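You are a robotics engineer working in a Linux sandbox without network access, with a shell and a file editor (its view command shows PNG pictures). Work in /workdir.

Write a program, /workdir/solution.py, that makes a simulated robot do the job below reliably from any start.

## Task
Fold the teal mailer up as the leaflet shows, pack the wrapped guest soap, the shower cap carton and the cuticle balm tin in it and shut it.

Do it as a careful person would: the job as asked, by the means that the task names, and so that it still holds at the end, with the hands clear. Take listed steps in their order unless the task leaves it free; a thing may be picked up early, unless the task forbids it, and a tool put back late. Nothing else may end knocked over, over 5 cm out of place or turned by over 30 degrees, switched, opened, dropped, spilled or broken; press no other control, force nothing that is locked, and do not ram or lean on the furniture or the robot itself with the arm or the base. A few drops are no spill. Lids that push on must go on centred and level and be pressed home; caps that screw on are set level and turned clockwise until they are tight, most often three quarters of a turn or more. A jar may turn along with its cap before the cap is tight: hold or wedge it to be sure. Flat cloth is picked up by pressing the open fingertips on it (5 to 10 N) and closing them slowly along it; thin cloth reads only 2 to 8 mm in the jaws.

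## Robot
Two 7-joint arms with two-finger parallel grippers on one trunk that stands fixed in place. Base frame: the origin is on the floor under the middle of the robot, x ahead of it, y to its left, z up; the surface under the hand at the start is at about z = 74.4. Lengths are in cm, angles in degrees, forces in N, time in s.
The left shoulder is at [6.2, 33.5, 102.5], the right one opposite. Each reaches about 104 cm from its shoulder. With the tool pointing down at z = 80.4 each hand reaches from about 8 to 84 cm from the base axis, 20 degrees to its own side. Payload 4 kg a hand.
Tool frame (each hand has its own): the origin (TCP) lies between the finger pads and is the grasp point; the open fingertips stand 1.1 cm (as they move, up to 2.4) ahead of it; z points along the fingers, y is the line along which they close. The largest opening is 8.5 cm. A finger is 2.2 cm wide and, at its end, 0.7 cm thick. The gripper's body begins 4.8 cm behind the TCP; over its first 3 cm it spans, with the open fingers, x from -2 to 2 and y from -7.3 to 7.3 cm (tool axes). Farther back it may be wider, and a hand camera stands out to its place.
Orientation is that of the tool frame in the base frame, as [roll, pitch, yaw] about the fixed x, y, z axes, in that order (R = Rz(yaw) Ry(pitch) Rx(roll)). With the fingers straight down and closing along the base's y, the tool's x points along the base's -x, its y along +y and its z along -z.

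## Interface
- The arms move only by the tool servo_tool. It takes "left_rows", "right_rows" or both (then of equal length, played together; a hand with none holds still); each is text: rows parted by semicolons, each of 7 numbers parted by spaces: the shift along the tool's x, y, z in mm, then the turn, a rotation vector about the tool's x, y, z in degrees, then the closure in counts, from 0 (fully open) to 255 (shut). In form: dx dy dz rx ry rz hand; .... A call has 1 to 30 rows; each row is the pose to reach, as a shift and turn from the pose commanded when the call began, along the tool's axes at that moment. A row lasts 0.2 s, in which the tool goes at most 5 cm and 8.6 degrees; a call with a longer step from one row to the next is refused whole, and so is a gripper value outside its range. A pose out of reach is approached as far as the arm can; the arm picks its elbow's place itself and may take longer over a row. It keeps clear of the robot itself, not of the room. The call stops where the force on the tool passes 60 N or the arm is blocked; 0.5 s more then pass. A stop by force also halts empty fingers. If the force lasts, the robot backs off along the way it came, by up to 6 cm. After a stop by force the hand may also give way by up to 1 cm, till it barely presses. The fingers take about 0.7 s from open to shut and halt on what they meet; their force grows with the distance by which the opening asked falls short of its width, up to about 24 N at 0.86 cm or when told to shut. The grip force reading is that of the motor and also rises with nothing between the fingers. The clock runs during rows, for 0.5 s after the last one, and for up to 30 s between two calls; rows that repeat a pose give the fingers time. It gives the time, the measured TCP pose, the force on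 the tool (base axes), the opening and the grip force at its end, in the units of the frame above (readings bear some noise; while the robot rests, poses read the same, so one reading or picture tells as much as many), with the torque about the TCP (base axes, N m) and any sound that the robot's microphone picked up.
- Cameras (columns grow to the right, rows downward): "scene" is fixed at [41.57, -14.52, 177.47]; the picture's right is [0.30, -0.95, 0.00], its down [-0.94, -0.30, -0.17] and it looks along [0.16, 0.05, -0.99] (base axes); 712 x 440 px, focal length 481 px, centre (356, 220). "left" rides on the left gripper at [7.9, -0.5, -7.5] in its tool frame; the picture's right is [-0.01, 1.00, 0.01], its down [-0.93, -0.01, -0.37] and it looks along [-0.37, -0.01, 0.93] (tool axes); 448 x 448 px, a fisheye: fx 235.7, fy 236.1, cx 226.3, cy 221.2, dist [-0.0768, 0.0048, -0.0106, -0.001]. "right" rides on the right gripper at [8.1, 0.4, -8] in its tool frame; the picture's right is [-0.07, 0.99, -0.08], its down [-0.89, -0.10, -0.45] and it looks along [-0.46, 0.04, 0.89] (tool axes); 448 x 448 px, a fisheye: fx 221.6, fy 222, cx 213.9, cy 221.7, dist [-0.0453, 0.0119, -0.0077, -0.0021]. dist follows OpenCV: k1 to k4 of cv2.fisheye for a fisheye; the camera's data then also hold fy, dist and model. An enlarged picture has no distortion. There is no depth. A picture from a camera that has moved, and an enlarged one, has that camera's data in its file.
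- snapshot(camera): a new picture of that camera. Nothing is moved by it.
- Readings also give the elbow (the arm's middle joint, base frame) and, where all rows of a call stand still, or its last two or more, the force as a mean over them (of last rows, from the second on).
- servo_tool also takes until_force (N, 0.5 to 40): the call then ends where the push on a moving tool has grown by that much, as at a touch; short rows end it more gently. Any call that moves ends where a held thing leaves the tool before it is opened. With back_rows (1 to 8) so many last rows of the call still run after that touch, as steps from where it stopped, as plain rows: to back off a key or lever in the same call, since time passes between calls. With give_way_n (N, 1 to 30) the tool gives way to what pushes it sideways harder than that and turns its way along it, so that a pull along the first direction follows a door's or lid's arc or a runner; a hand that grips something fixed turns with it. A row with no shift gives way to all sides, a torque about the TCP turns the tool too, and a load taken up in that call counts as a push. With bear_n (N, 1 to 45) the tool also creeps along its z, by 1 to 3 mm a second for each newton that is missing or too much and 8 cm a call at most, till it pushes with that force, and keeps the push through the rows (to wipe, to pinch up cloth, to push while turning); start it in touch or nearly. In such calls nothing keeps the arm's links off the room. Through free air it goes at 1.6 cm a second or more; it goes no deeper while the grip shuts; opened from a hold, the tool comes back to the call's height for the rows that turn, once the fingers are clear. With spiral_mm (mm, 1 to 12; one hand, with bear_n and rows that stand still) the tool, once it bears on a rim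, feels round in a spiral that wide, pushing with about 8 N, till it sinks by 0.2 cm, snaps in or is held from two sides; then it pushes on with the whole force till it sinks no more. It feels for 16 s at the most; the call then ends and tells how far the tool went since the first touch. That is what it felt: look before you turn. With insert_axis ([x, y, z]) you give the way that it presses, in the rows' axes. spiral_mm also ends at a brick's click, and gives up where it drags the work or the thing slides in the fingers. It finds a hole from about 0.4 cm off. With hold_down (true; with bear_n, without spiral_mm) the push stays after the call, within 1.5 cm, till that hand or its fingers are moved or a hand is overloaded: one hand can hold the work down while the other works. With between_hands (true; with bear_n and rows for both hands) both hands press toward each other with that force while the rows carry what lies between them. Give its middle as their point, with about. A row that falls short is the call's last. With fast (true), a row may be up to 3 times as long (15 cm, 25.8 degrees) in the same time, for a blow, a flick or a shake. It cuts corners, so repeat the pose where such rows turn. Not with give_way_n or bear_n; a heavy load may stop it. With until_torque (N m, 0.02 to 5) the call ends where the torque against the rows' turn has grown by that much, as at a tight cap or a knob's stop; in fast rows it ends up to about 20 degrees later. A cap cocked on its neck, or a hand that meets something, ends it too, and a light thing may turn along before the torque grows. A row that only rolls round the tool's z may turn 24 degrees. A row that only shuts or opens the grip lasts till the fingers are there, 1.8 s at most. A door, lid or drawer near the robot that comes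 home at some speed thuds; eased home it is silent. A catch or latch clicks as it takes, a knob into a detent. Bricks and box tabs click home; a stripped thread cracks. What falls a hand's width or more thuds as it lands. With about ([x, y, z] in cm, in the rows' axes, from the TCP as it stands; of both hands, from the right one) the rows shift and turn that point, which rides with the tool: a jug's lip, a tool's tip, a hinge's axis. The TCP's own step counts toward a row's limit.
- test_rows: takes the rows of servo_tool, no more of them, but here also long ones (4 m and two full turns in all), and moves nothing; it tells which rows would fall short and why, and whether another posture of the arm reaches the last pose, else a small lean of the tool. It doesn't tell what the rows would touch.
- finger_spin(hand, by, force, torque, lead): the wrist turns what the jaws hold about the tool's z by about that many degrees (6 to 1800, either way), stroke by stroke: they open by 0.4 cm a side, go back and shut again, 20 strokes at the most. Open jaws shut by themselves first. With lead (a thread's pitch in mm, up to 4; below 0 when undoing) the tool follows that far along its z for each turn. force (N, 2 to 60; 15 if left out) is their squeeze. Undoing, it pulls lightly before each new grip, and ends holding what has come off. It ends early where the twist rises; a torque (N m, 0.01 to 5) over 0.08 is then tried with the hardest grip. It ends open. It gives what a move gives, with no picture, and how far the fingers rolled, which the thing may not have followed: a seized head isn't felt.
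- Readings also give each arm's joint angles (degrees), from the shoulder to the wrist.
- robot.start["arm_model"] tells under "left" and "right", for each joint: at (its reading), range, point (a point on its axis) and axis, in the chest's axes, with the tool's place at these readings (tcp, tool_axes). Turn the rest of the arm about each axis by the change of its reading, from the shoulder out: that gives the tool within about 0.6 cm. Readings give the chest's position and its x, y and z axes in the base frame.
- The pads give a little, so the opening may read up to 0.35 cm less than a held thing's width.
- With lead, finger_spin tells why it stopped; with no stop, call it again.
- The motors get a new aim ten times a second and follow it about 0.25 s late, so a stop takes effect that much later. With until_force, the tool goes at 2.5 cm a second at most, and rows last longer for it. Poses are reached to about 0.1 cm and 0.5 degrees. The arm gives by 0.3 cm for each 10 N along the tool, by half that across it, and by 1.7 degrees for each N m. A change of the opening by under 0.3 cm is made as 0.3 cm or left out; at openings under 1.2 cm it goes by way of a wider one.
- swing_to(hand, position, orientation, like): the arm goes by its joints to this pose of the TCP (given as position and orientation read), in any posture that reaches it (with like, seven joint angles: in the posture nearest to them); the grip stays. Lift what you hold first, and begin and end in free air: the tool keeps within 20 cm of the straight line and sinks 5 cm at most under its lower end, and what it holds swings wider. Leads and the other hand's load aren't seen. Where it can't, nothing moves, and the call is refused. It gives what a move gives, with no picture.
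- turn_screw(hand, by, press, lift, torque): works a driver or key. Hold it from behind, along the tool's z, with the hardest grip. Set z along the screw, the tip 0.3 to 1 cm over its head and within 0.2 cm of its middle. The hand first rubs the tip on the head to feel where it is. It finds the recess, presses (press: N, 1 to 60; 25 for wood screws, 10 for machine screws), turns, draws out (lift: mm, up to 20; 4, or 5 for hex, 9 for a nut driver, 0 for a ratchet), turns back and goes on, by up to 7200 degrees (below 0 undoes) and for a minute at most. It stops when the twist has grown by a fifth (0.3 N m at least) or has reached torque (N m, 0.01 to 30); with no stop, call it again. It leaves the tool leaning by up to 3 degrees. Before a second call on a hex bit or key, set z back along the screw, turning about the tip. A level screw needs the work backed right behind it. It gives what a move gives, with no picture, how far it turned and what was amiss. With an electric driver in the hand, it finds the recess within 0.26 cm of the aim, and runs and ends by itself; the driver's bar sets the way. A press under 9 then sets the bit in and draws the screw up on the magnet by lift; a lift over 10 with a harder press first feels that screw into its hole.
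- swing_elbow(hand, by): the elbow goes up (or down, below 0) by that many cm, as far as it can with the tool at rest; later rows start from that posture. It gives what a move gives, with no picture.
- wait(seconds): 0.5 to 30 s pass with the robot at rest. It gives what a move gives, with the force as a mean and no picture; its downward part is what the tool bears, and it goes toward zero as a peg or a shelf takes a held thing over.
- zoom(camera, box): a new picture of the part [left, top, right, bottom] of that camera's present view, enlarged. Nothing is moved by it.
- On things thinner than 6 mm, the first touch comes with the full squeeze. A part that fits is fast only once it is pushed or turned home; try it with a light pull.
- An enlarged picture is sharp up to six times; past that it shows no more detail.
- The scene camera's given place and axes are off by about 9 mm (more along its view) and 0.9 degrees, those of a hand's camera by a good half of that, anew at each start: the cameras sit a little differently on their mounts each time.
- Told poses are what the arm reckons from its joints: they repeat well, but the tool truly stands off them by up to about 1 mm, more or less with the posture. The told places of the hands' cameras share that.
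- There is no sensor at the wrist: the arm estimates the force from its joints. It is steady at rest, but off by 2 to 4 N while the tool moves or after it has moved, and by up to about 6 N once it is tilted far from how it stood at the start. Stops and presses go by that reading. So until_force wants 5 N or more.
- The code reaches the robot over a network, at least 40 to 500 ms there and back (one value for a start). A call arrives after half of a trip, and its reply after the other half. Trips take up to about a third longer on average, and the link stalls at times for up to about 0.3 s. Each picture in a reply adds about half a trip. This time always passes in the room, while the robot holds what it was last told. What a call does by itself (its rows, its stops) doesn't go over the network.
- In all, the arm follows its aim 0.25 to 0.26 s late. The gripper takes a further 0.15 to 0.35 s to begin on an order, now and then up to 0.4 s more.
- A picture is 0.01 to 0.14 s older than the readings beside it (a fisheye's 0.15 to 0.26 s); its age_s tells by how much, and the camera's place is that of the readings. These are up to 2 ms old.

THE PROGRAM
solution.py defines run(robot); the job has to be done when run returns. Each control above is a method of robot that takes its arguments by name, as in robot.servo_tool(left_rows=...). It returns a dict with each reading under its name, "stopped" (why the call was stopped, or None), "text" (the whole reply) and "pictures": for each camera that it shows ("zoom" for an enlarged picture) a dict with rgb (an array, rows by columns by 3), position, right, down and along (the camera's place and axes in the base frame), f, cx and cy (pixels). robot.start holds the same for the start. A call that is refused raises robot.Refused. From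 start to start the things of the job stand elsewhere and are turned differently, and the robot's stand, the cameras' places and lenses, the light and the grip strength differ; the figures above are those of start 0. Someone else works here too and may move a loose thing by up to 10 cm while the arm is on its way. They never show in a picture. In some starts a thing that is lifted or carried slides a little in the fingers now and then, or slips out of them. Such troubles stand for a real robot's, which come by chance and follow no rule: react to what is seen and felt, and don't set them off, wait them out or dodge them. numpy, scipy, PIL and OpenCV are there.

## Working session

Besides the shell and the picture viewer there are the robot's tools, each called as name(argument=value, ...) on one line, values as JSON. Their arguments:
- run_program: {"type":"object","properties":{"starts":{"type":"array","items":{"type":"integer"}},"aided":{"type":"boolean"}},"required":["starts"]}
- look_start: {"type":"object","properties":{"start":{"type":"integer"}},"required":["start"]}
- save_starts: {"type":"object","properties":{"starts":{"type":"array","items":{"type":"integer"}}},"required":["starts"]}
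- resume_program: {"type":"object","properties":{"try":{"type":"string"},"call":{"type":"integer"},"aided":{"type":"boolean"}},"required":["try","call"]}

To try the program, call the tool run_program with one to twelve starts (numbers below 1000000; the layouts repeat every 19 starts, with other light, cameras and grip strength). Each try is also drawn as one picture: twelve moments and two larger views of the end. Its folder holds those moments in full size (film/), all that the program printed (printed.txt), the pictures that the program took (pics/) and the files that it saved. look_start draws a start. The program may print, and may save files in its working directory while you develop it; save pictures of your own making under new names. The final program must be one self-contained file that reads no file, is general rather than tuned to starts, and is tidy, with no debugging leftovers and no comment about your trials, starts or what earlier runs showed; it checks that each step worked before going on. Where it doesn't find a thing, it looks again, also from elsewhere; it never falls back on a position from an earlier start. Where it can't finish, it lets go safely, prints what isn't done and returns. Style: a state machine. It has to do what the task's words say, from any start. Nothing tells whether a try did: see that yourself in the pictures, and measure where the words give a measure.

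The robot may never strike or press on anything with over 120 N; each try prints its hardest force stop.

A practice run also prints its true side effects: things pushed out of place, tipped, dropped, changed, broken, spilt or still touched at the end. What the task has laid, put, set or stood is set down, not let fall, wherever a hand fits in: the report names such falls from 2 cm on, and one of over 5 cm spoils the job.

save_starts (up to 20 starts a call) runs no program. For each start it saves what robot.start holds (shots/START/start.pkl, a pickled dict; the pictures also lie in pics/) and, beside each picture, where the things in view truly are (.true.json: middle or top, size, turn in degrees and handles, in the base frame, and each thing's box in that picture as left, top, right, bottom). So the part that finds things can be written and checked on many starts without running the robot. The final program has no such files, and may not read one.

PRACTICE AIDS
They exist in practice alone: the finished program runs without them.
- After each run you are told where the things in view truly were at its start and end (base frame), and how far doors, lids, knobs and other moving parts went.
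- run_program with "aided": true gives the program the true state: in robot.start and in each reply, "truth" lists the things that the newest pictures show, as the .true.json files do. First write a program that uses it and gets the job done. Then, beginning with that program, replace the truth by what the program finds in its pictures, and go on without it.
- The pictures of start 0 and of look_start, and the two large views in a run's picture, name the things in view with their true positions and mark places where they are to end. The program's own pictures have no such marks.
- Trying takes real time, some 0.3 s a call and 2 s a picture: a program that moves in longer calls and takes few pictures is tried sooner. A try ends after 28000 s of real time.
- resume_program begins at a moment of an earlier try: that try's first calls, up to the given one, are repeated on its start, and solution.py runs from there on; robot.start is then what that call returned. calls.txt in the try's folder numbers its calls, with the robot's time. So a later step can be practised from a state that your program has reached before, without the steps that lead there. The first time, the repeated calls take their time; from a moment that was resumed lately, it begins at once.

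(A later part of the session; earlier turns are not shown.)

```bash
cd /workdir && cat src/30_vision.py src/40_slide.py
```

```text
# -------------------------------------------------------------------- seeing

class View:
    """One picture with its camera, and which of its pixels show teal card or the bare table."""

    def __init__(self, camera, picture, height):
        self.camera, self.picture = camera, picture
        self.remount(np.zeros(6))
        red, green, blue = np.log(cv2.GaussianBlur(np.float32(picture['rgb']), (0, 0), 0.8) + 12).transpose(2, 0, 1)
        colour = np.dstack([red - green, blue - green, green])
        self.inside = np.float32(cv2.erode(np.uint8(green > 3), np.ones((3, 3))))
        self.colour = colour - self._table_colour(colour, height)
        red, blue, light = self.colour.transpose(2, 0, 1)
        limit = np.clip(0.62 * np.median(np.append(red[red < -0.42], [-0.78] * 500)), -0.5, -0.34)
        self.teal = closed(np.uint8((red < limit) | (light < -0.5) & (red < -0.36)))
        red, blue = cv2.blur(red, (3, 3)), cv2.blur(blue, (3, 3))
        shade = np.clip(blue, 0.8 * np.minimum(light, 0), 0)
        self.table = np.uint8((np.hypot(red, blue - shade) < 0.075) & (light > -0.7))
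        self.edge_distance = distance_inside(1 - self.teal) - distance_inside(self.teal)

    def _table_colour(self, colour, height):
        samples = self.sample(colour, grid(height, 1.5, (44, 72), (-45, 45))).reshape(-1, 3)
        samples = samples[(samples[:, 0] > -0.3) & (samples[:, 2] > 4.2)]
        if not len(samples):
            return np.median(colour, axis=(0, 1))
        alike = np.linalg.norm(samples[::5, None, :2] - samples[:, :2], axis=2) < 0.04
        warmth = np.exp(6 * (samples[::5, 0] - samples[::5, 1]))
        return np.median(samples[alike[np.argmax(alike.sum(1) * warmth)]], axis=0)

    def remount(self, error):
        """Corrects the told place and axes by a shift and a turn in the camera's own axes."""
        told = np.column_stack([self.picture[axis] for axis in ('right', 'down', 'along')])
        self.position, self.axes = self.picture['position'] + told @ error[:3], told @ rotation(error[3:])

    def project(self, points):
        x, y, z = np.moveaxis((points - self.position) @ self.axes, -1, 0)
        if self.picture.get('model') == 'fisheye':
            radius = np.hypot(x, y) + 1e-9
            angle = np.arctan2(radius, z)
            scale = angle * np.polyval([*self.picture['dist'][::-1], 1], np.minimum(angle, 1.2) ** 2) / radius
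        else:
            scale = 1 / np.maximum(z, 1)
        f, fy = self.picture['f'], self.picture.get('fy', self.picture['f'])
        return np.stack([self.picture['cx'] + f * scale * x, self.picture['cy'] + fy * scale * y], -1)

    def sample(self, image, points):
        """What the image holds at a two-dimensional array of points; zero outside the picture."""
        return cv2.remap(image, np.float32(self.project(points)), None, cv2.INTER_LINEAR)

    def pixel_size(self, point):
        return norm(point - self.position) / self.picture['f']

    def off_edge(self, points):
        """How far outside the teal each point appears, in cm; below zero where it is inside."""
        pixels = np.moveaxis(self.project(points), -1, 0)[::-1]
        size = np.linalg.norm(points - self.position, axis=-1) / self.picture['f']
        return map_coordinates(self.edge_distance, pixels, output=float, order=1, cval=99) * size

    def drawn(self, polygons):
        mask = np.zeros_like(self.teal)
        for polygon in polygons:
            cv2.fillPoly(mask, [np.int32(self.project(polygon) * 8)], 1, shift=3)
        return closed(mask)

    def on_rim(self, polygons):
        """Which dots of these outlines lie on their common silhouette."""
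        dots = np.vstack(polygons)[None]
        mask = closed(self.drawn(polygons), 2 * math.ceil(0.4 / self.pixel_size(dots[0, 0])) + 1)
        return ((self.sample(distance_inside(mask), dots) < 1.0) & (self.sample(self.inside, dots) > 0.9))[0]


def closed(mask, size=3):
    return cv2.morphologyEx(mask, cv2.MORPH_CLOSE, np.ones((size, size), np.uint8))


def distance_inside(mask):
    return np.maximum(cv2.distanceTransform(mask, cv2.DIST_L2, 5) - 0.5, 0)


def grid(height, pitch, xs=(15, 95), ys=(-75, 75)):
    x, y = np.meshgrid(np.arange(*xs, pitch), np.arange(*ys, pitch), indexing='ij')
    return np.dstack([x, y, np.full_like(x, height)])


def rim_distances(views, box, shape):
    polygons = outlines(box, shape)
    return np.concatenate([view.off_edge(np.vstack(polygons)[view.on_rim(polygons)]) for view in views])


def match(views, box, shape):
    """The share of the mailer's silhouette that the pictures bear out."""
    distances = rim_distances(views, box, shape)
    return np.sum(np.abs(distances) < 0.4) / max(len(distances), 50)


def fit_mailer(views, box, shape, creases=(), free_height=False, mounts=None, widths=(0.8, 0.3, 0.15)):
    """Fits the mailer's place to the edges of the teal, and with it creases or the cameras' mounts."""
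    cameras = list(mounts or ())
    spread = np.concatenate([MOUNT_SPREAD * (2 if camera == 'scene' else 1) for camera in cameras] + [[]])
    start = np.concatenate([box.origin, [box.yaw], [shape.get(name, 0) for name in creases], 0 * spread])
    spread = np.concatenate([[99, 99, 99 if free_height else 1e-3, 99], [15] * len(creases), spread])

    def unpack(values):
        values = start + values
        if cameras:
            mounts.update(zip(cameras, values[4 + len(creases):].reshape(-1, 6)))
            for view in views:
                view.remount(mounts[view.camera])
        return Frame(values[:3], values[3]), {**shape, **dict(zip(creases, values[4:]))}

    def residuals(values, rims, width):
        dots = np.vstack(outlines(*unpack(values)))
        off = np.concatenate([view.off_edge(dots[rim]) for view, rim in zip(views, rims)])
        return np.concatenate([off / np.hypot(off, width), values / spread])

    values = np.zeros(len(start))
    for width in widths:
        polygons = outlines(*unpack(values))
        rims = [view.on_rim(polygons) for view in views]
        values = least_squares(residuals, values, args=(rims, width), ftol=1e-4, max_nfev=25).x
    fitted, shape = unpack(values)
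    return Frame(fitted.origin if free_height else (*fitted.origin[:2], box.origin[2]), wrap(fitted.yaw)), shape


MOUNT_SPREAD = vec(0.3, 0.3, 0.4, 0.35, 0.35, 0.35)


def search_mailer(views, guess, shape, reach, turn, **options):
    """Tries places and turns all round the guess and refines the best of them."""
    shifts = grid(0, 2.0, (-reach, reach + 1), (-reach, reach + 1)).reshape(-1, 1, 3)
    trials = []
    for yaw in guess.yaw + np.arange(-turn, turn + 1, 10):
        polygons = outlines(Frame(guess.origin, yaw), shape)
        dots = np.vstack(polygons)
        costs = np.hstack([np.minimum(np.abs(view.off_edge(dots[view.on_rim(polygons)][::3] + shifts)), 2.5)
                           for view in views]).mean(1)
        trials.append((costs.min(), Frame(guess.origin + shifts[costs.argmin(), 0], yaw)))
    trials.sort(key=lambda trial: trial[0])
    fits = [fit_mailer(views, box, shape, widths=(2, 0.8, 0.3), **options) for _, box in trials[:3]]
    return max(fits, key=lambda fit: match(views, *fit))


def likeliest_angle(views, box, shape, crease, angles):
    """The angle at which the mailer covers most teal and least table; the expected one if none stands out."""
    def merit(angle):
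        polygons = outlines(box, {**shape, crease: angle})
        area = sum(np.sum(view.drawn(polygons) * (view.teal * 1.1 - view.table - 0.1)) * view.pixel_size(box.origin) ** 2
                   for view in views)
        return area - 0.04 * abs(angle - shape.get(crease, 0))

    return max(angles, key=merit)


def seen_as(views, kind, points):
    """Where any of the views shows that kind of surface."""
    return np.max([view.sample(np.float32(getattr(view, kind)), points) for view in views], axis=0)


def find_table(views, height):
    """A frame on the table's near edge, straight ahead of the robot, with x into the table."""
    yaws, strength = range(-25, 26), []
    for yaw in yaws:
        strip = grid(height, 0.5, (16, 56), (-50, 50)) @ rotation(Z * yaw).T
        steps = []
        for view in views:
            colour = cv2.blur(view.sample(np.float32(view.colour), strip), (5, 3))
            top = cv2.blur(seen_as([view], 'table', strip) * (colour[..., 2] > -0.35), (1, 5))
            step = np.minimum(np.linalg.norm((colour[3:-2] - colour[:-5]) * (2, 2, 1), axis=2), 0.3)
            steps.append(step * top[5:] * seen_as([view], 'inside', strip)[:-5])
        strength.append(np.mean(steps, axis=(0, 2)))
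    strength = np.array(strength)
    innermost = np.flatnonzero(strength.max(0) > 0.75 * strength.max())[-1]
    strength[:, :max(0, innermost - 3)] = 0
    yaw, place = np.unravel_index(strength.argmax(), strength.shape)
    DBG['edge'] = strength.max()  #D
    if strength.max() < 0.025:
        raise Setback("the table's edge is not in sight")
    return Frame(((16.75 + 0.5 * place) / cos(yaws[yaw]), 0, height), yaws[yaw])


Item = namedtuple('Item', 'name length width mark tint slot')
ITEM_HEIGHT = 1.7
ITEMS = (Item('wrapped guest soap', 6.6, 4.2, (2.5, 4.2), (0, 1), 5.1),
         Item('shower cap carton', 6.0, 3.6, (6.0, 3.6), (-1.2, 0), -5.4),
         Item('cuticle balm tin', 4.0, 4.0, (3.2, 3.2), (1, 0), -0.3))


def find_item(views, item, points, pitch, within=None):
    """The middle and long direction of an item, by its coloured mark on a grid of points; or None."""
    size = math.ceil(6 / pitch)
    x, y = np.mgrid[-size:size + 1, -size:size + 1] * pitch

    def mean(image, where):
        return cv2.filter2D(image, -1, np.float32(where / where.sum()), borderType=cv2.BORDER_CONSTANT)

    best = (0.1, None)
    for view in views:
        red, blue, light = view.colour.transpose(2, 0, 1)
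        tint = item.tint[0] * red + item.tint[1] * (blue - 1.5 * np.maximum(np.abs(red) - 0.1, 0))
        tint = view.sample(np.float32(np.maximum(tint, 0) * (light > -0.9) * (1 - view.teal)), points)
        ring = np.abs(np.hypot(x, y) - 5) < 1
        table, teal = (mean(seen_as([view], kind, points), ring) for kind in ('table', 'teal'))
        lies_free = (table > 0.25) & (table + teal > 0.55) if within is None else within
        for angle in range(0, 180, 10) if item.length > item.width else [0]:
            along, across = x * cos(angle) + y * sin(angle), y * cos(angle) - x * sin(angle)
            a, b = np.abs(along) - item.mark[0] / 2, np.abs(across) - item.mark[1] / 2
            ends, sides = (a > 0) & (a < 1) & (b < 0), (b > 0) & (b < 1) & (a < 0)
            around = [mean(tint, strip & (way * sign > 0)) for strip, way in ((ends, along), (sides, across)) for sign in (1, -1)]
            score = (mean(tint, (a < 0) & (b < 0)) - (np.max(around, axis=0) + np.mean(around, axis=0)) / 2) * lies_free
            if score.max() > best[0]:
                best = score.max(), points.reshape(-1, 3)[score.argmax()], angle, tint
    DBG['score'] = best[0]  #D
    if best[1] is None:
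        return None
    _, middle, angle, tint = best
    slope = np.dot(np.dstack(np.gradient(cv2.GaussianBlur(tint, (0, 0), 0.3 / pitch))), (1, 1j))
    slope = slope[np.linalg.norm(points - middle, axis=2) < max(item.mark) / 2 + 0.7]
    return Frame(middle, wrap(np.angle(np.sum(slope ** 4 / (np.abs(slope) ** 2 + 1e-9)), deg=True) / 4, angle, 90))


class Eyes:
    """Takes pictures and corrects them by what is known of the cameras' mounts."""

    def __init__(self, robot):
        self.robot, self.height = robot, SURFACE
        self.mounts = {camera: np.zeros(6) for camera in ('scene', *HANDS)}

    def look(self, *cameras):
        self.robot.wait(seconds=0.5)
        views = [View(camera, self.robot.snapshot(camera=camera)['pictures'][camera], self.height) for camera in cameras]
        for view in views:
            view.remount(self.mounts[view.camera])
        return views


# ------------------------------------------------------------------- sliding

def under_edge(box, lifter, *tip):
    return box.mirrored(OUTWARD[lifter]).pose(tip, 55, 48, -125)


def edge_place(table):
    """Where the front wall's end hangs over the table's edge, and the hand that lifts it there."""
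    lifter = 'left' if table.yaw < 0 else 'right'
    side = OUTWARD[lifter]
    for across in range(4, 22):
        box = Frame(table.point(8, -side * across, 0), table.yaw - 90 - 45 * side)
        if under_edge(box, lifter, 6.5, -13, 1).shifted(Y * side * 1.5).in_reach(lifter):
            break
    return box, lifter


def work_place(table, ahead):
    """Square before the robot with the lid away from it, at least that far ahead."""
    return Frame((max(table.origin[0] + 9, ahead), 0, table.origin[2]), -90)


def is_at(box, goal, shift, turn):
    return norm(box.origin - goal.origin) < shift and abs(wrap(box.yaw - goal.yaw)) < turn


SLIDE_GAIN = (1.04, 1.1)
PRESS_SPOTS = [(u, v) for u in (-18, -13, -7, 0, 7, 13, 18) for v in (-2.5, 2.5)] \
    + [(u, v) for u in (-7, 0, 7) for v in (8.5, 14, 19, 24)]


def slide(arms, table, box, goal):
    """Slides the blank toward the goal with a fingertip of each hand, as far as one hold allows."""
    pivot = box.point(0, 4, 0)
    shift, twist = (goal.point(0, 4, 0) - pivot) * SLIDE_GAIN[0], wrap(goal.yaw - box.yaw) * SLIDE_GAIN[1]
    early, late = np.clip(np.linspace(0, 1.6, 9), 0, 1), np.clip(np.linspace(-0.3, 1, 9), 0, 1)
    shifts, twists = (late, early) if shift @ table.axes[:, 0] > 0 else (early, late)
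    for most in (110, 80, 50, 25, 0):
        turn = float(np.clip(twist, -most, most))
        tracks = [np.array([pivot + shift * s + rotation(Z * turn * t) @ (box.point(u, v, CARD) - pivot)
                            for s, t in zip(shifts, twists)]) for u, v in PRESS_SPOTS]
        tracks = [t for t in tracks if table.local(t)[:, 0].min() > 3 and 32 < t[:, 0].min() and t[:, 0].max() < 69]
        pairs = [(a, b) for a in tracks for b in tracks if norm(a[0] - b[0]) > 19 and (a - b)[:, 1].min() > 10
                 and all(norm(p[:2] - (6, 33.5 * s)) < 69 for t, s in ((a, 1), (b, -1)) for p in t)]
        if pairs:
            break
    else:
        raise Setback('the blank offers no hold to slide it by')
    pair = max(pairs, key=lambda p: min((p[0] - p[1])[:, 1].min(), 24) - 0.2 * norm((p[0][0] + p[1][0]) / 2 - pivot))
    paths = {hand: [Pose(p, attitude(-25 * OUTWARD[hand] + turn * (t - 0.5))) for p, t in zip(track, twists)]
             for hand, track in zip(HANDS, pair)}
    arms.press({hand: [path[0].raised(9), path[0]] for hand, path in paths.items()}, 8)
    arms.together({hand: [pose.shifted(arms.aim[hand].tip - path[0].tip) for pose in path[1:]]
                   for hand, path in paths.items()}, step=2.5)
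    arms.together({hand: arms.letting_go(hand, 10) for hand in HANDS})
    dbg(JOB, 'slid', goal)  #D
```

```bash
cd /workdir && cat src/60_items.py src/70_lid.py; cat dev/B dev/M dev/MA dev/MS dev/SD dev/R dev/L dev/P; cat dev/debug.py
```

```text
# ----------------------------------------------------------------- the items

GRIP_HEIGHT, CARRY_HEIGHT = 0.45, 2.6


def hand_for(point):
    return 'left' if point[1] > 0 else 'right'


def reaching(hand, tip, heading, width):
    """Fingers down at that spot, leaning no more than the arm's reach asks for."""
    toward = bearing(SHOULDER[hand] - tip)
    for lean in sorted(range(-30, 46, 3), key=abs):
        pose = Pose(tip, attitude(heading, lean, toward), width)
        if pose.in_reach(hand):
            return pose
    raise Setback('an item lies out of reach')


def choose_grip(hand, item, place, table, obstacles):
    """The heading and opening that keep the fingers clear of other things and the wrist off its stop."""
    def cost(grip):
        heading, width = grip
        fingers = [place.origin + compass(heading + turn) * (width / 2 + 1.3) for turn in (-90, 90)]
        room = min([norm((finger - middle)[:2]) - radius for finger in fingers for middle, radius in obstacles] + [1.5])
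        twist = wrap(heading - bearing(place.origin - SHOULDER[hand]) + 25 * OUTWARD[hand])
        depth = table.local(place.origin + compass(heading) * 10)[0]
        return abs(twist) / 60 + 5 * (abs(twist) > 125) + 3 * (width > item.width) - 2 * room + max(0, depth - 38)

    if item.length == item.width:
        return min([(heading, item.width) for heading in range(0, 360, 15)], key=cost)
    return min([(place.yaw + 90 * k, item.length if k % 2 else item.width) for k in range(4)], key=cost)


def pick(arms, eyes, item, place, table, obstacles):
    """Looks from close by till the item is where it was last seen, then lifts it. Gives hand and heading."""
    hand, steady = hand_for(place.origin), False
    for attempt in range(7):
        heading, width = choose_grip(hand, item, place, table, obstacles)
        opening = min(width + 2.2, WIDE_OPEN)
        over = place.origin + (Z * 2.5 - compass(heading) * 4 if steady else Z * (9 + attempt) - compass(heading + 50 * attempt) * 6)
        arms.move(hand, reaching(hand, over, heading, WIDE_OPEN))
        x, y, z = place.origin
        found = find_item(eyes.look(hand), item, grid(z, 0.2, (x - 17, x + 17), (y - 17, y + 17)), 0.2)
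        dbg_item(item, found)  #D
        was_steady, steady = steady, found is not None
        if found is not None:
            moved, place = norm(found.origin - place.origin), found
            if was_steady and moved < 1.2:
                break
    else:
        raise Setback('the %s is not to be found from close by' % item.name)
    heading = heading if item.length == item.width else wrap(place.yaw, heading, 90)
    grip = reaching(hand, place.origin - Z * ITEM_HEIGHT, heading, opening)
    grip = grip.raised(max(GRIP_HEIGHT, grip.resting(Z).tip[2] - grip.tip[2] + 0.1))
    arms.move(hand, grip.raised(3.5), grip.raised(2.5))
    if arms.move(hand, grip, step=0.5, until_force=9):
        raise Setback('a finger came down on something beside the %s' % item.name)
    arms.move(hand, grip.opened(width + 1), grip.opened(width + 0.2))
    for short in (0.5, 0.85, 1.2, 1.55):
        arms.move(hand, *[grip.opened(width - short)] * 4)
        if arms.squeeze(hand) > 3.5:
            break
    dbg(JOB, 'gripped %.1f' % arms.squeeze(hand))  #D
    arms.move(hand, arms.aim[hand].raised(CARRY_HEIGHT), step=1, carrying=True)
    check_load(arms, hand)
    return hand, heading


def has_item(arms, hand):
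    return arms.width(hand) > 1.5 and arms.squeeze(hand) > 1.5 and arms.aim[hand].width > 1.5


def check_load(arms, hand):
    if not has_item(arms, hand):
        raise Setback('the hand has come away empty')


def set_down(arms, hand, pose):
    """Lowers what the hand holds till it lies, and opens the fingers a little."""
    check_load(arms, hand)
    arms.move(hand, pose, step=0.5, until_force=8, carrying=True)
    arms.move(hand, *[arms.aim[hand].opened(min(arms.width(hand) + 1.3, WIDE_OPEN))] * 4)


def put_aside(arms, hand, heading, spot):
    pose = reaching(hand, spot, heading, arms.aim[hand].width)
    sag = 3 * norm(pose.axes[2, :2] - arms.aim[hand].axes[2, :2])
    pose = pose.raised(arms.aim[hand].tip[2] - CARRY_HEIGHT - spot[2] + sag)
    arms.move(hand, pose.raised(CARRY_HEIGHT), step=3, carrying=True)
    set_down(arms, hand, pose)
    arms.move(hand, arms.aim[hand].backed(8))


def bring_beside(arms, hand, box):
    """Carries the item low and wide of the lid to the box's side, and turns it the way it goes in."""
    frame, held = box.mirrored(-OUTWARD[hand]), arms.aim[hand]
    u, v, z = frame.local(held.tip)
    beside = frame.pose((26, 1, z + 3 * norm(held.axes[2, :2])), 225, width=held.width)
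    clear = [held.shifted(frame.direction(26 - u, 0, 0))] if u < 26 else []
    arms.move(hand, *clear, beside, step=3, carrying=True)


def put_in_box(arms, hand, box, across):
    """Sets the item down near the middle of the box, the only place where the open hand fits in."""
    side, held = -OUTWARD[hand], arms.aim[hand]
    height = held.tip[2] - CARRY_HEIGHT - box.origin[2] + CARD

    def pose(u, v, z, heading=267):
        return box.mirrored(side).pose((u, v, z), heading, width=held.width)

    check_load(arms, hand)
    arms.move(hand, pose(17, -2, height + 7.4, 250), pose(across * side, -0.6, height + 7.4), carrying=True)
    if arms.move(hand, pose(across * side, -0.6, height + 1.2), until_force=9, carrying=True):
        raise Setback('the way down into the box is not free')
    set_down(arms, hand, pose(across * side, -0.6, height))
    dbg(JOB, 'set down', box)  #D
    arms.move(hand, arms.aim[hand].raised(2.6))


def push_along(arms, hand, box, item, start):
    """Shut fingers push an item from there toward its end of the box."""
    way, axes = np.sign(item.slot), arms.aim[hand].axes
    behind, end = start - way * (arms.aim[hand].width / 2 + 1.1), item.slot - way * (item.width / 2 + 0.65)
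    arms.move(hand, *[Pose(box.point(behind, -0.6, 3.4), axes)] * 5)
    if not arms.move(hand, Pose(box.point(behind, -0.6, 0.7), axes), step=0.5, until_force=8):
        arms.move(hand, Pose(box.point(end, -0.6, 0.7), axes), step=0.6)
    arms.move(hand, Pose(box.point(start / 2, -0.6, 4), axes), step=1.5)
    dbg(JOB, 'pushed', box)  #D


def intrusion(points, table, box):
    """How far points lie within the room that the blank and the hands need for the folding."""
    points, work = np.asarray(points)[..., :2], work_place(table, SIDES_AHEAD)
    stops = [frame.point(0, 4, 0)[:2] for frame in (box, edge_place(table)[0], work_place(table, BACK_AHEAD))]
    track = np.vstack([np.linspace(a, b, 8) for a, b in zip(stops, stops[1:])])
    swept = 28.5 - np.linalg.norm(points[..., None, :] - track, axis=-1).min(-1)
    beside = np.minimum(42 - np.abs(points[..., 1]), 10 - np.abs(points[..., 0] - work.origin[0] + 4))
    return np.maximum(np.maximum(swept, beside), 0)


def spot_aside(views, table, box, place, others):
    """The nearest bare place on the table that is out of the way, or None."""
    hand, points = hand_for(place.origin), grid(table.origin[2], 1.0)

    def distance(point):
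        return np.linalg.norm((points - point)[..., :2], axis=2)

    bare = (seen_as(views, 'table', points) + seen_as(views, 'teal', points) > 0.5) | (distance(place.origin) < 5.5)
    room = np.min([distance_inside(closed(np.uint8(bare)))] + [distance(other) - 4 for other in others], axis=0)
    depth = table.local(points)[..., 0]
    cost = distance(place.origin) + 5 * np.maximum(8 - room, 0) + 8 * intrusion(points - Y * 1.5 * OUTWARD[hand], table, box)
    cost[(room < 4) | (depth < 8) | (depth > 32) | (np.abs(distance(SHOULDER[hand]) - 48) > 18)
         | (np.abs(points[..., 1] * OUTWARD[hand] - 35) > 20)] = np.inf
    return points.reshape(-1, 3)[cost.argmin()] if np.isfinite(cost.min()) else None


# ------------------------------------------------------------------- the lid

def on_lid(frame, tip, posture, lid, tuck=0.0, wing=0.0):
    """A pose that is given from the hinge of the upright lid, carried along as its creases fold."""
    hinge = vec(0, 6.3, 5.9)
    axis = frame.direction(frame.side, 0, 0)
    pose = frame.pose(hinge + tip, *posture).turned(-Z * wing * frame.side, frame.point(*hinge + X * 8.75))
    return pose.turned(axis * tuck, frame.point(*hinge + Z * 10.97)).turned(axis * lid, frame.point(*hinge))


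def fold_wings(arms, box, slope, wings):
    """Each hand takes a wing and turns it in, and together they lower the wings into the box."""
    def grip(hand, turned=0.0, lowered=0.0):
        return on_lid(box.mirrored(-OUTWARD[hand]), (11.7, 0, 7.1), [180], slope + (45 - slope) * lowered,
                      wing=wings[hand] + (98 - wings[hand]) * turned)

    arms.park(*HANDS, posture=ELBOW_WIDE)
    arms.together({hand: [grip(hand).opened(5).backed(9), grip(hand).opened(5), grip(hand).opened(2.5), *[grip(hand)] * 4]
                   for hand in HANDS})
    dbg(JOB, 'wings taken', box, pic=True)  #D
    if not all(map(arms.holds, HANDS)):
        raise Setback('the fingers missed a wing')
    arms.together({hand: [grip(hand, part, 0.06) for part in np.linspace(0, 1, 15)]
                   + [grip(hand, 1, part) for part in np.linspace(0.12, 1, 7)] for hand in HANDS})
    dbg(JOB, 'wings in', box, pic=True, joints=True)  #D


def leave_wing(arms, box, hand):
    pose, outward = arms.aim[hand].opened(1.5), box.direction(-OUTWARD[hand], 0, 0)
    arms.move(hand, *[pose] * 4, pose.backed(3.5), pose.backed(3.5).shifted(outward * 3), pose.shifted(outward * 8))
    dbg(JOB, 'released', box)  #D


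def tuck_grip(box, hand, slope, tuck=0.0, width=0.0):
    return on_lid(box.mirrored(-OUTWARD[hand]), (5.6, 0, 13.6), (0, 80, 0, width), slope, tuck)


def take_tuck(arms, box, hand, slope, tuck):
    grip = tuck_grip(box, hand, slope, tuck)
    arms.move(hand, box.mirrored(-OUTWARD[hand]).pose((20, -5, 20), 20, 40, 0, 3),
              grip.opened(3.5).backed(7), grip.opened(3.5), *[grip] * 5)
    dbg(JOB, 'tuck taken', box, pic=True)  #D
    if not arms.holds(hand):
        raise Setback('the fingers missed the tuck flap')


def press_rim(arms, box, hand):
    frame = box.mirrored(-OUTWARD[hand])
    rim = frame.pose((10.1, 0, 5.85), 180, 18, 0, 5)
    arms.press({hand: [rim.shifted(frame.direction(8, 0, 5)), rim]}, 12)
    dbg(JOB, 'rim', box)  #D


def crease_tuck(arms, box, hand):
    """The tuck flap is bent back against the lid, which the wings hold in the box."""
    angles = [(54, 0), (62, 0), *[(slope, (70 - slope) * 1.7) for slope in range(70, 41, -4)],
              *[(42, tuck) for tuck in range(55, 96, 8)]]
    arms.move(hand, *[tuck_grip(box, hand, *pair) for pair in angles])
    dbg(JOB, 'tuck bent', box, pic=True, joints=True)  #D
    free = tuck_grip(box, hand, 48, 44, 2.5)
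    arms.move(hand, tuck_grip(box, hand, 44, 75), tuck_grip(box, hand, 46, 60), free.opened(0), *[free] * 4, free.backed(6))
    dbg(JOB, 'tuck free', box, pic=True)  #D


def tuck_in(arms, box, hand):
    """One finger bends the tuck flap under while the other lowers the lid."""
    frame = box.mirrored(-OUTWARD[hand])

    def astride(lid, tuck):
        flap = frame.local(on_lid(frame, (2.5, 0.1, 14.3), [0], lid, tuck).tip)
        span = frame.local(on_lid(frame, (2.5, 0.4, 6.3), [0], lid).tip) - flap
        lean = max(0, bearing(span[1:]))
        return frame.pose(flap + vec(0, cos(lean), sin(lean)) * norm(span) / 2, 0, lean, -90, norm(span))

    arms.move(hand, astride(46, 44).shifted(frame.direction(12, 0, 5)), astride(46, 44).raised(4), astride(46, 44).raised(1))
    arms.move(hand, *[astride(46 + (tuck - 44) / 11, tuck) for tuck in range(44, 121, 4)], step=0.5)
    dbg(JOB, 'tuck under', box, pic=True)  #D
    arms.move(hand, *[astride(lid, min(120, 188 - lid)) for lid in range(54, 71, 2)], step=0.5)
    dbg(JOB, 'tuck in', box, pic=True, joints=True)  #D

    def pressing(lid, lean, width):
        top = frame.local(on_lid(frame, (2.5, 0.3, 6.3), [0], lid).tip)
        return frame.pose(top - vec(0, cos(lean), sin(lean)) * width / 2, 0, lean, -90, width)

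    arms.move(hand, pressing(73, 28, 4.9), pressing(76, 15, 5.2), pressing(79, 0, 5.8), step=0.5)
    dbg(JOB, 'half', box, pic=True)  #D
    arms.move(hand, pressing(81, -12, 6), pressing(86, -14, 6), pressing(92, -14, 6), step=0.5)
    dbg(JOB, 'pressed', box, pic=True)  #D
    arms.move(hand, arms.aim[hand].raised(8))
    dbg(JOB, 'shut', box, pic=True)  #D
#!/bin/bash
# build: B exp.py -> experiment build; B -> final build
cd /workdir
if [ -n "$1" ]; then cat src/*.py dev/debug.py dev/$1 > solution.py; else cat src/*.py | grep -v '#D$' > solution.py; fi
python3 -c "import solution" 
#!/usr/bin/env python3
"""M exp.py [kwargs for Mock] : builds the experiment and runs it on the offline replica"""
import sys,glob,os,traceback; os.environ['OMP_NUM_THREADS']=os.environ['OPENBLAS_NUM_THREADS']='1'; sys.path.insert(0,'/workdir/dev')
import mock,numpy as np,cv2
src=''.join(open(f).read() for f in sorted(glob.glob(os.environ.get('SRC','/workdir/src')+'/*.py'))+['/workdir/dev/debug.py','/workdir/dev/'+sys.argv[1]])
fn='/tmp/built%d.py'%os.getpid(); open(fn,'w').write(src); G={}; exec(compile(src,fn,'exec'),G)
r=eval('mock.Mock(%s)'%(sys.argv[2] if len(sys.argv)>2 else '')); G['MOCK']=r
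def log(*a):
    t=' '.join(map(str,a)); c='' if t.startswith('  !') else r.report()
    r.track.append((None,t.split('#')[0],0,0))
    if r.quiet==2:
        if 'WARN' in c or 'SETBACK' in t or t.startswith(('shut','aside')): print(t.split('|')[0]+(t[t.index('|M'):] if t.startswith('shut') else ''),c[c.index('WARN'):] if 'WARN' in c else '')
    else: print((t.split('#')[0]+t[t.index('|M'):] if r.quiet and '|M' in t else t)+('  >> '+c if c else ''))
G['log']=log; G['PICS']='N' in os.environ
try: G['run'](r)
except Exception: print(traceback.format_exc(limit=-2)); r.quiet=0; G['dbg'](G['JOB'],'CRASH',pic=True)
if r.frames:
    f=r.frames[-int(os.environ.get('N',4)):]; f+=[f[0]*0]*(len(f)%2); cv2.imwrite('/workdir/dev/v.png',np.vstack([np.hstack(f[i:i+2]) for i in range(0,len(f),2)]))
import pickle; pickle.dump(r.track,open('/tmp/track.pkl','wb'))
#!/bin/bash
# MA "layouts" "extra kwargs" : replica batch, logs in /tmp/ml
mkdir -p /tmp/ml; rm -f /tmp/ml/*; rm -rf /tmp/srcsnap; cp -r /workdir/src /tmp/srcsnap
echo $1 | tr ' ' '\n' | SRC=/tmp/srcsnap xargs -P 2 -I{} sh -c "nice /workdir/dev/M ${3:-all.py} 'layout={},muc=.27,$2' > /tmp/ml/{}.txt 2>&1"
#!/bin/bash
for f in $(ls /tmp/ml | sort -n); do echo "## $f $(grep -c '^aside.*\[' /tmp/ml/$f) aside $(grep -c '^slid' /tmp/ml/$f) slides"; sed -E "s/'.:swing': 'dev1?[0-9] sink[0-9] [^']*',? ?//g; s/WARN \{\}//" /tmp/ml/$f | grep -E "WARN|SETBACK|Not done|^shut|Error|aside.*None" | sed -E 's/^(shut).*(llw=.*)>>.*/\1 \2/; s/^([^#|]*)[#|].*WARN/\1 WARN/; s/(SETBACK[^#]*)#.*/\1/' | cut -c1-170; done
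#!/usr/bin/env python3
"""SD logs : compact view of the side rolling"""
import sys,re
for f in sys.argv[1:]:
    print('##',f.split('/')[1]); 
    for l in open(f):
        t=l.split()[0]
        if 'heard' in l: print('   ',l.strip())
        if l.startswith('== roll'): print('--')
        if t in('rolled','closed','stroked','pressed','side','seated'):
            H=re.findall(r'\|([lr])\[([^\]]*)\] F\[([^\]]*)\] w([0-9.]*)',l); 
            if t=='rolled': h=min(H,key=lambda x:abs(float(x[1].split()[0])-9))[0]
            x=[x for x in H if x[0]==h][0]; a=dict(re.findall(r'(\w+)=(-?\d+)',l))
            print(t,*x,l[l.index('|M'):].split(']')[0]+']',*[a.get(h+k,'?') for k in('ow','wt','iw')],sep=' ')
#!/usr/bin/env python3
"""R run call exp.py : build with the saved job state of that run embedded as BLOB"""
import sys,glob,pickle,os
os.system('/workdir/dev/B '+sys.argv[3]); S=pickle.load(open(glob.glob('/workdir/runs/%s*/states.pkl'%sys.argv[1])[0],'rb'))
open('/workdir/solution.py','a').write('\nBLOB=%r\n'%S[int(sys.argv[2])])
#!/bin/bash
cd /workdir; date; cat $(ls -d runs/* | tail -1)/log.txt
#!/usr/bin/env python3
"""P run pattern [slice] : montage"""
import sys,glob,cv2,re,os,numpy as np
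run=sorted(glob.glob('/workdir/runs/'+sys.argv[1]) or glob.glob('/workdir/runs/'+sys.argv[1]+'*'))[-1]
f=[x for x in sorted(glob.glob(run+'/pics/*.png')) if re.search(sys.argv[2],x.split('/')[-1])]
if len(sys.argv)>3: f=eval('f['+sys.argv[3]+']')
a=[cv2.imread(x) for x in f]; H=int(os.environ.get('H',360))
a=[cv2.resize(x,(x.shape[1]*H//x.shape[0],H),interpolation=cv2.INTER_AREA) for x in a]
for x,n in zip(a,f): cv2.putText(x,n.split('/')[-1],(3,15),0,.5,(0,0,255),1)
rows=[[]]
for x in a:
    if sum(y.shape[1] for y in rows[-1])+x.shape[1]>1440: rows.append([])
    rows[-1].append(x)
rows=[np.hstack(r) for r in rows]; W=max(r.shape[1] for r in rows)
cv2.imwrite('/workdir/dev/v.png',np.vstack([np.pad(r,((0,0),(0,W-r.shape[1]),(0,0))) for r in rows]))


import builtins, pickle, time
np.set_printoptions(precision=1,suppress=True,linewidth=200)
def log(*a):
    with open('log.txt','a') as f: builtins.print(*a,file=f)
TRUTH={}; FRESH=set(); DBG={}; SCENE=MOCK=JOB=None; PICS=True
def dbg_truth(r):
    for t in r.get('truth',[]):
        n=t['name'].replace('teal mailer ',''); TRUTH[n]=t; FRESH.add(n)
def dbg_reply(r):
    FRESH.clear(); dbg_truth(r)
    for l in r['text'].split('\n'):
        if not l.startswith(('left_','right_','t:','chest','left joint','right joint','stops so')): log('  !',l[:230])
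def true_frame(z=None):
    m=TRUTH['teal mailer']
    return Frame([*m['centre'][:2],m['foot_top_z'][0] if z is None else z],m['yaw'])
class Counted:
    def __init__(s,robot): s.r=robot; s.n=0; s.start=robot.start; s.Refused=robot.Refused; s.t=0
    def __getattr__(s,k):
        def f(**kw):
            s.n+=1; r=getattr(s.r,k)(**kw); dbg_truth(r); s.t=r.get('t',s.t); return r
        return f
def dbg_begin(robot):
    global SCENE
    r=Counted(robot); dbg_truth(robot.start); DBG['t0']=time.time()
    SCENE=robot.start.get('pictures',{}).get('scene') or r.snapshot(camera='scene')['pictures']['scene']
    return r
def dbg(job,tag,frame=None,pic=False,joints=False):
    a=job.arms; F=frame or job.box or Frame((0,0,SURFACE),0)
    if pic and job.box and (PICS or 'SETBACK' in tag):
        c=SCENE
        d=job.box.point(0,2,4)-c['position']; k=c['f']/(d@c['along']); x,y=c['cx']+k*(d@c['right']),c['cy']+k*(d@c['down'])
        job.robot.zoom(camera='scene',box=[int(max(0,x-28*k)),int(max(0,y-22*k)),int(min(711,x+28*k)),int(min(439,y+22*k))])
    o='%s #%d t=%.0f'%(tag,job.robot.n,a.reading['t'])
    for h in HANDS: o+=' |%s%s F%s w%.2f'%(h[0],F.local(a.measured(h).tip),np.round(a.force(h)@F.axes).astype(int),a.width(h))+(str(np.round(a.reading[h+'_joint angles']).astype(int)) if joints else '')
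    m=TRUTH.get('teal mailer')
    if m: o+=' |M%s %.0f %s '%(F.local(m['centre']),wrap(m['yaw']-F.yaw),m['tilt'])+' '.join('%s=%.0f'%(''.join(x[0] for x in n.split()),t['now']) for n,t in sorted(TRUTH.items()) if 'now' in t and abs(t['now'])>.6 and n in FRESH)
    if tag in('set down','pushed','shut'): o+=' '.join(' %s%s %.0f'%(i.name[:3],F.local(TRUTH[i.name]['centre']),wrap(TRUTH[i.name]['yaw']-F.yaw-90,0,180)) for i in ITEMS if i.name in FRESH and norm(F.local(TRUTH[i.name]['centre']))<14)
    log(' '.join(o.split()))
def dbg_fit(job,views,box,shape,creases):
    m=TRUTH.get('teal mailer')
    o='fit #%d t=%.0f r=%.0f %s %.1f match %.2f'%(job.robot.n,job.robot.t,time.time()-DBG['t0'],box.origin,box.yaw,match(views,box,shape))+''.join(' %s=%.0f'%(c,shape[c]) for c in creases)
    if m: o+=' |M%s %.1f '%(box.local(m['centre']),wrap(m['yaw']-box.yaw))+' '.join('%s=%.0f'%(''.join(x[0] for x in n.split()),t['now']) for n,t in sorted(TRUTH.items()) if 'now' in t and abs(t['now'])>.6 and n in FRESH)
    log(' '.join(o.split()))
def dbg_item(item,found):
    t=TRUTH.get(item.name)
    log('  item',item.name[:7],'none %.2f'%DBG['score'] if found is None else '%s %.0f score %.2f'%(found.origin[:2],found.yaw,DBG['score'])+(' err %s %.0f'%((found.origin-t['centre'])[:2],wrap(found.yaw-t['yaw'],0,180)) if t else ''))
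def dbg_state(job,name):
    log('==',name,'#%d'%job.robot.n)
    if not MOCK:
        fr=lambda f:f and (list(f.origin),f.yaw)
        d={k:v for k,v in vars(job).items() if k not in('robot','arms','eyes','box','table','packed','shifted')}
        d.update(state=name,box=fr(job.box),table=fr(job.table),packed=[i.name for i in job.packed],height=job.eyes.height,mounts=job.eyes.mounts,empty=job.arms.empty,preload=job.arms.preload,aim={h:(p.tip,p.axes,p.width) for h,p in job.arms.aim.items()})
        DBG.setdefault('states',{})[job.robot.n]=pickle.dumps(d); pickle.dump(DBG['states'],open('states.pkl','wb'))
def restore(robot,blob,aims=True):
    global JOB
    robot=dbg_begin(robot); j=JOB=Job(robot); d=pickle.loads(blob); fr=lambda f:f and Frame(*f)
    j.eyes.height,j.eyes.mounts,j.arms.empty,j.arms.preload=(d.pop(k) for k in('height','mounts','empty','preload')); aim=d.pop('aim')
    if aims: j.arms.aim={h:Pose(*p) for h,p in aim.items()}
    d.update(box=fr(d['box']),table=fr(d['table']),packed=[i for i in ITEMS if i.name in d['packed']]); st=d.pop('state'); vars(j).update(d); j.survey=getattr(j,st,None)
    return j
def handzoom(j,cam,p,r):
    v=View(cam,j.robot.snapshot(camera=cam)['pictures'][cam],j.eyes.height); x,y=v.project(p); k=r/v.pixel_size(p)
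    try: j.robot.zoom(camera=cam,box=[int(max(0,x-k)),int(max(0,y-k)),int(min(447 if cam!='scene' else 711,x+k)),int(min(439,y+k))])
    except Exception as e: log('zoom',e)
```

```bash
cd /workdir && cat dev/nopic.py dev/all.py; time dev/M nopic.py "layout=0,muc=.27,quiet=2" | cut -c1-220 | tail -30
```

```text
PICS=False

seen T [ 50.8 -11.2  74.4] 0.9704016913319239 {'left': 3.013203113114262e-11, 'right': 0.0} WARN {'l:swing': 'dev4 sink3 [ -6  17 -15  94   5  69 125]', 'r:swing': 'dev10 sink10 [  46   22   57   96  -20   72 -130]'}
aside shower cap carton [ 38.  -51.   74.4] 
aside wrapped guest soap [ 62.  -44.   74.4] 
stand_walls_up: the fingers have not come to rest on the ears
SETBACK the fingers have not come to rest on the ears #178 t=211  
stand_walls_up: the fingers have not come to rest on the ears
SETBACK the fingers have not come to rest on the ears #184 t=222  
stand_walls_up: the fingers have not come to rest on the ears
SETBACK the fingers have not come to rest on the ears #190 t=232  
stand_walls_up: the fingers have not come to rest on the ears
SETBACK the fingers have not come to rest on the ears #196 t=242  
Not done: folding the mailer up, packing the wrapped guest soap, packing the shower cap carton, packing the cuticle balm tin, shutting the mailer.
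real	0m53.877s
user	0m52.741s
sys	0m0.202s
```

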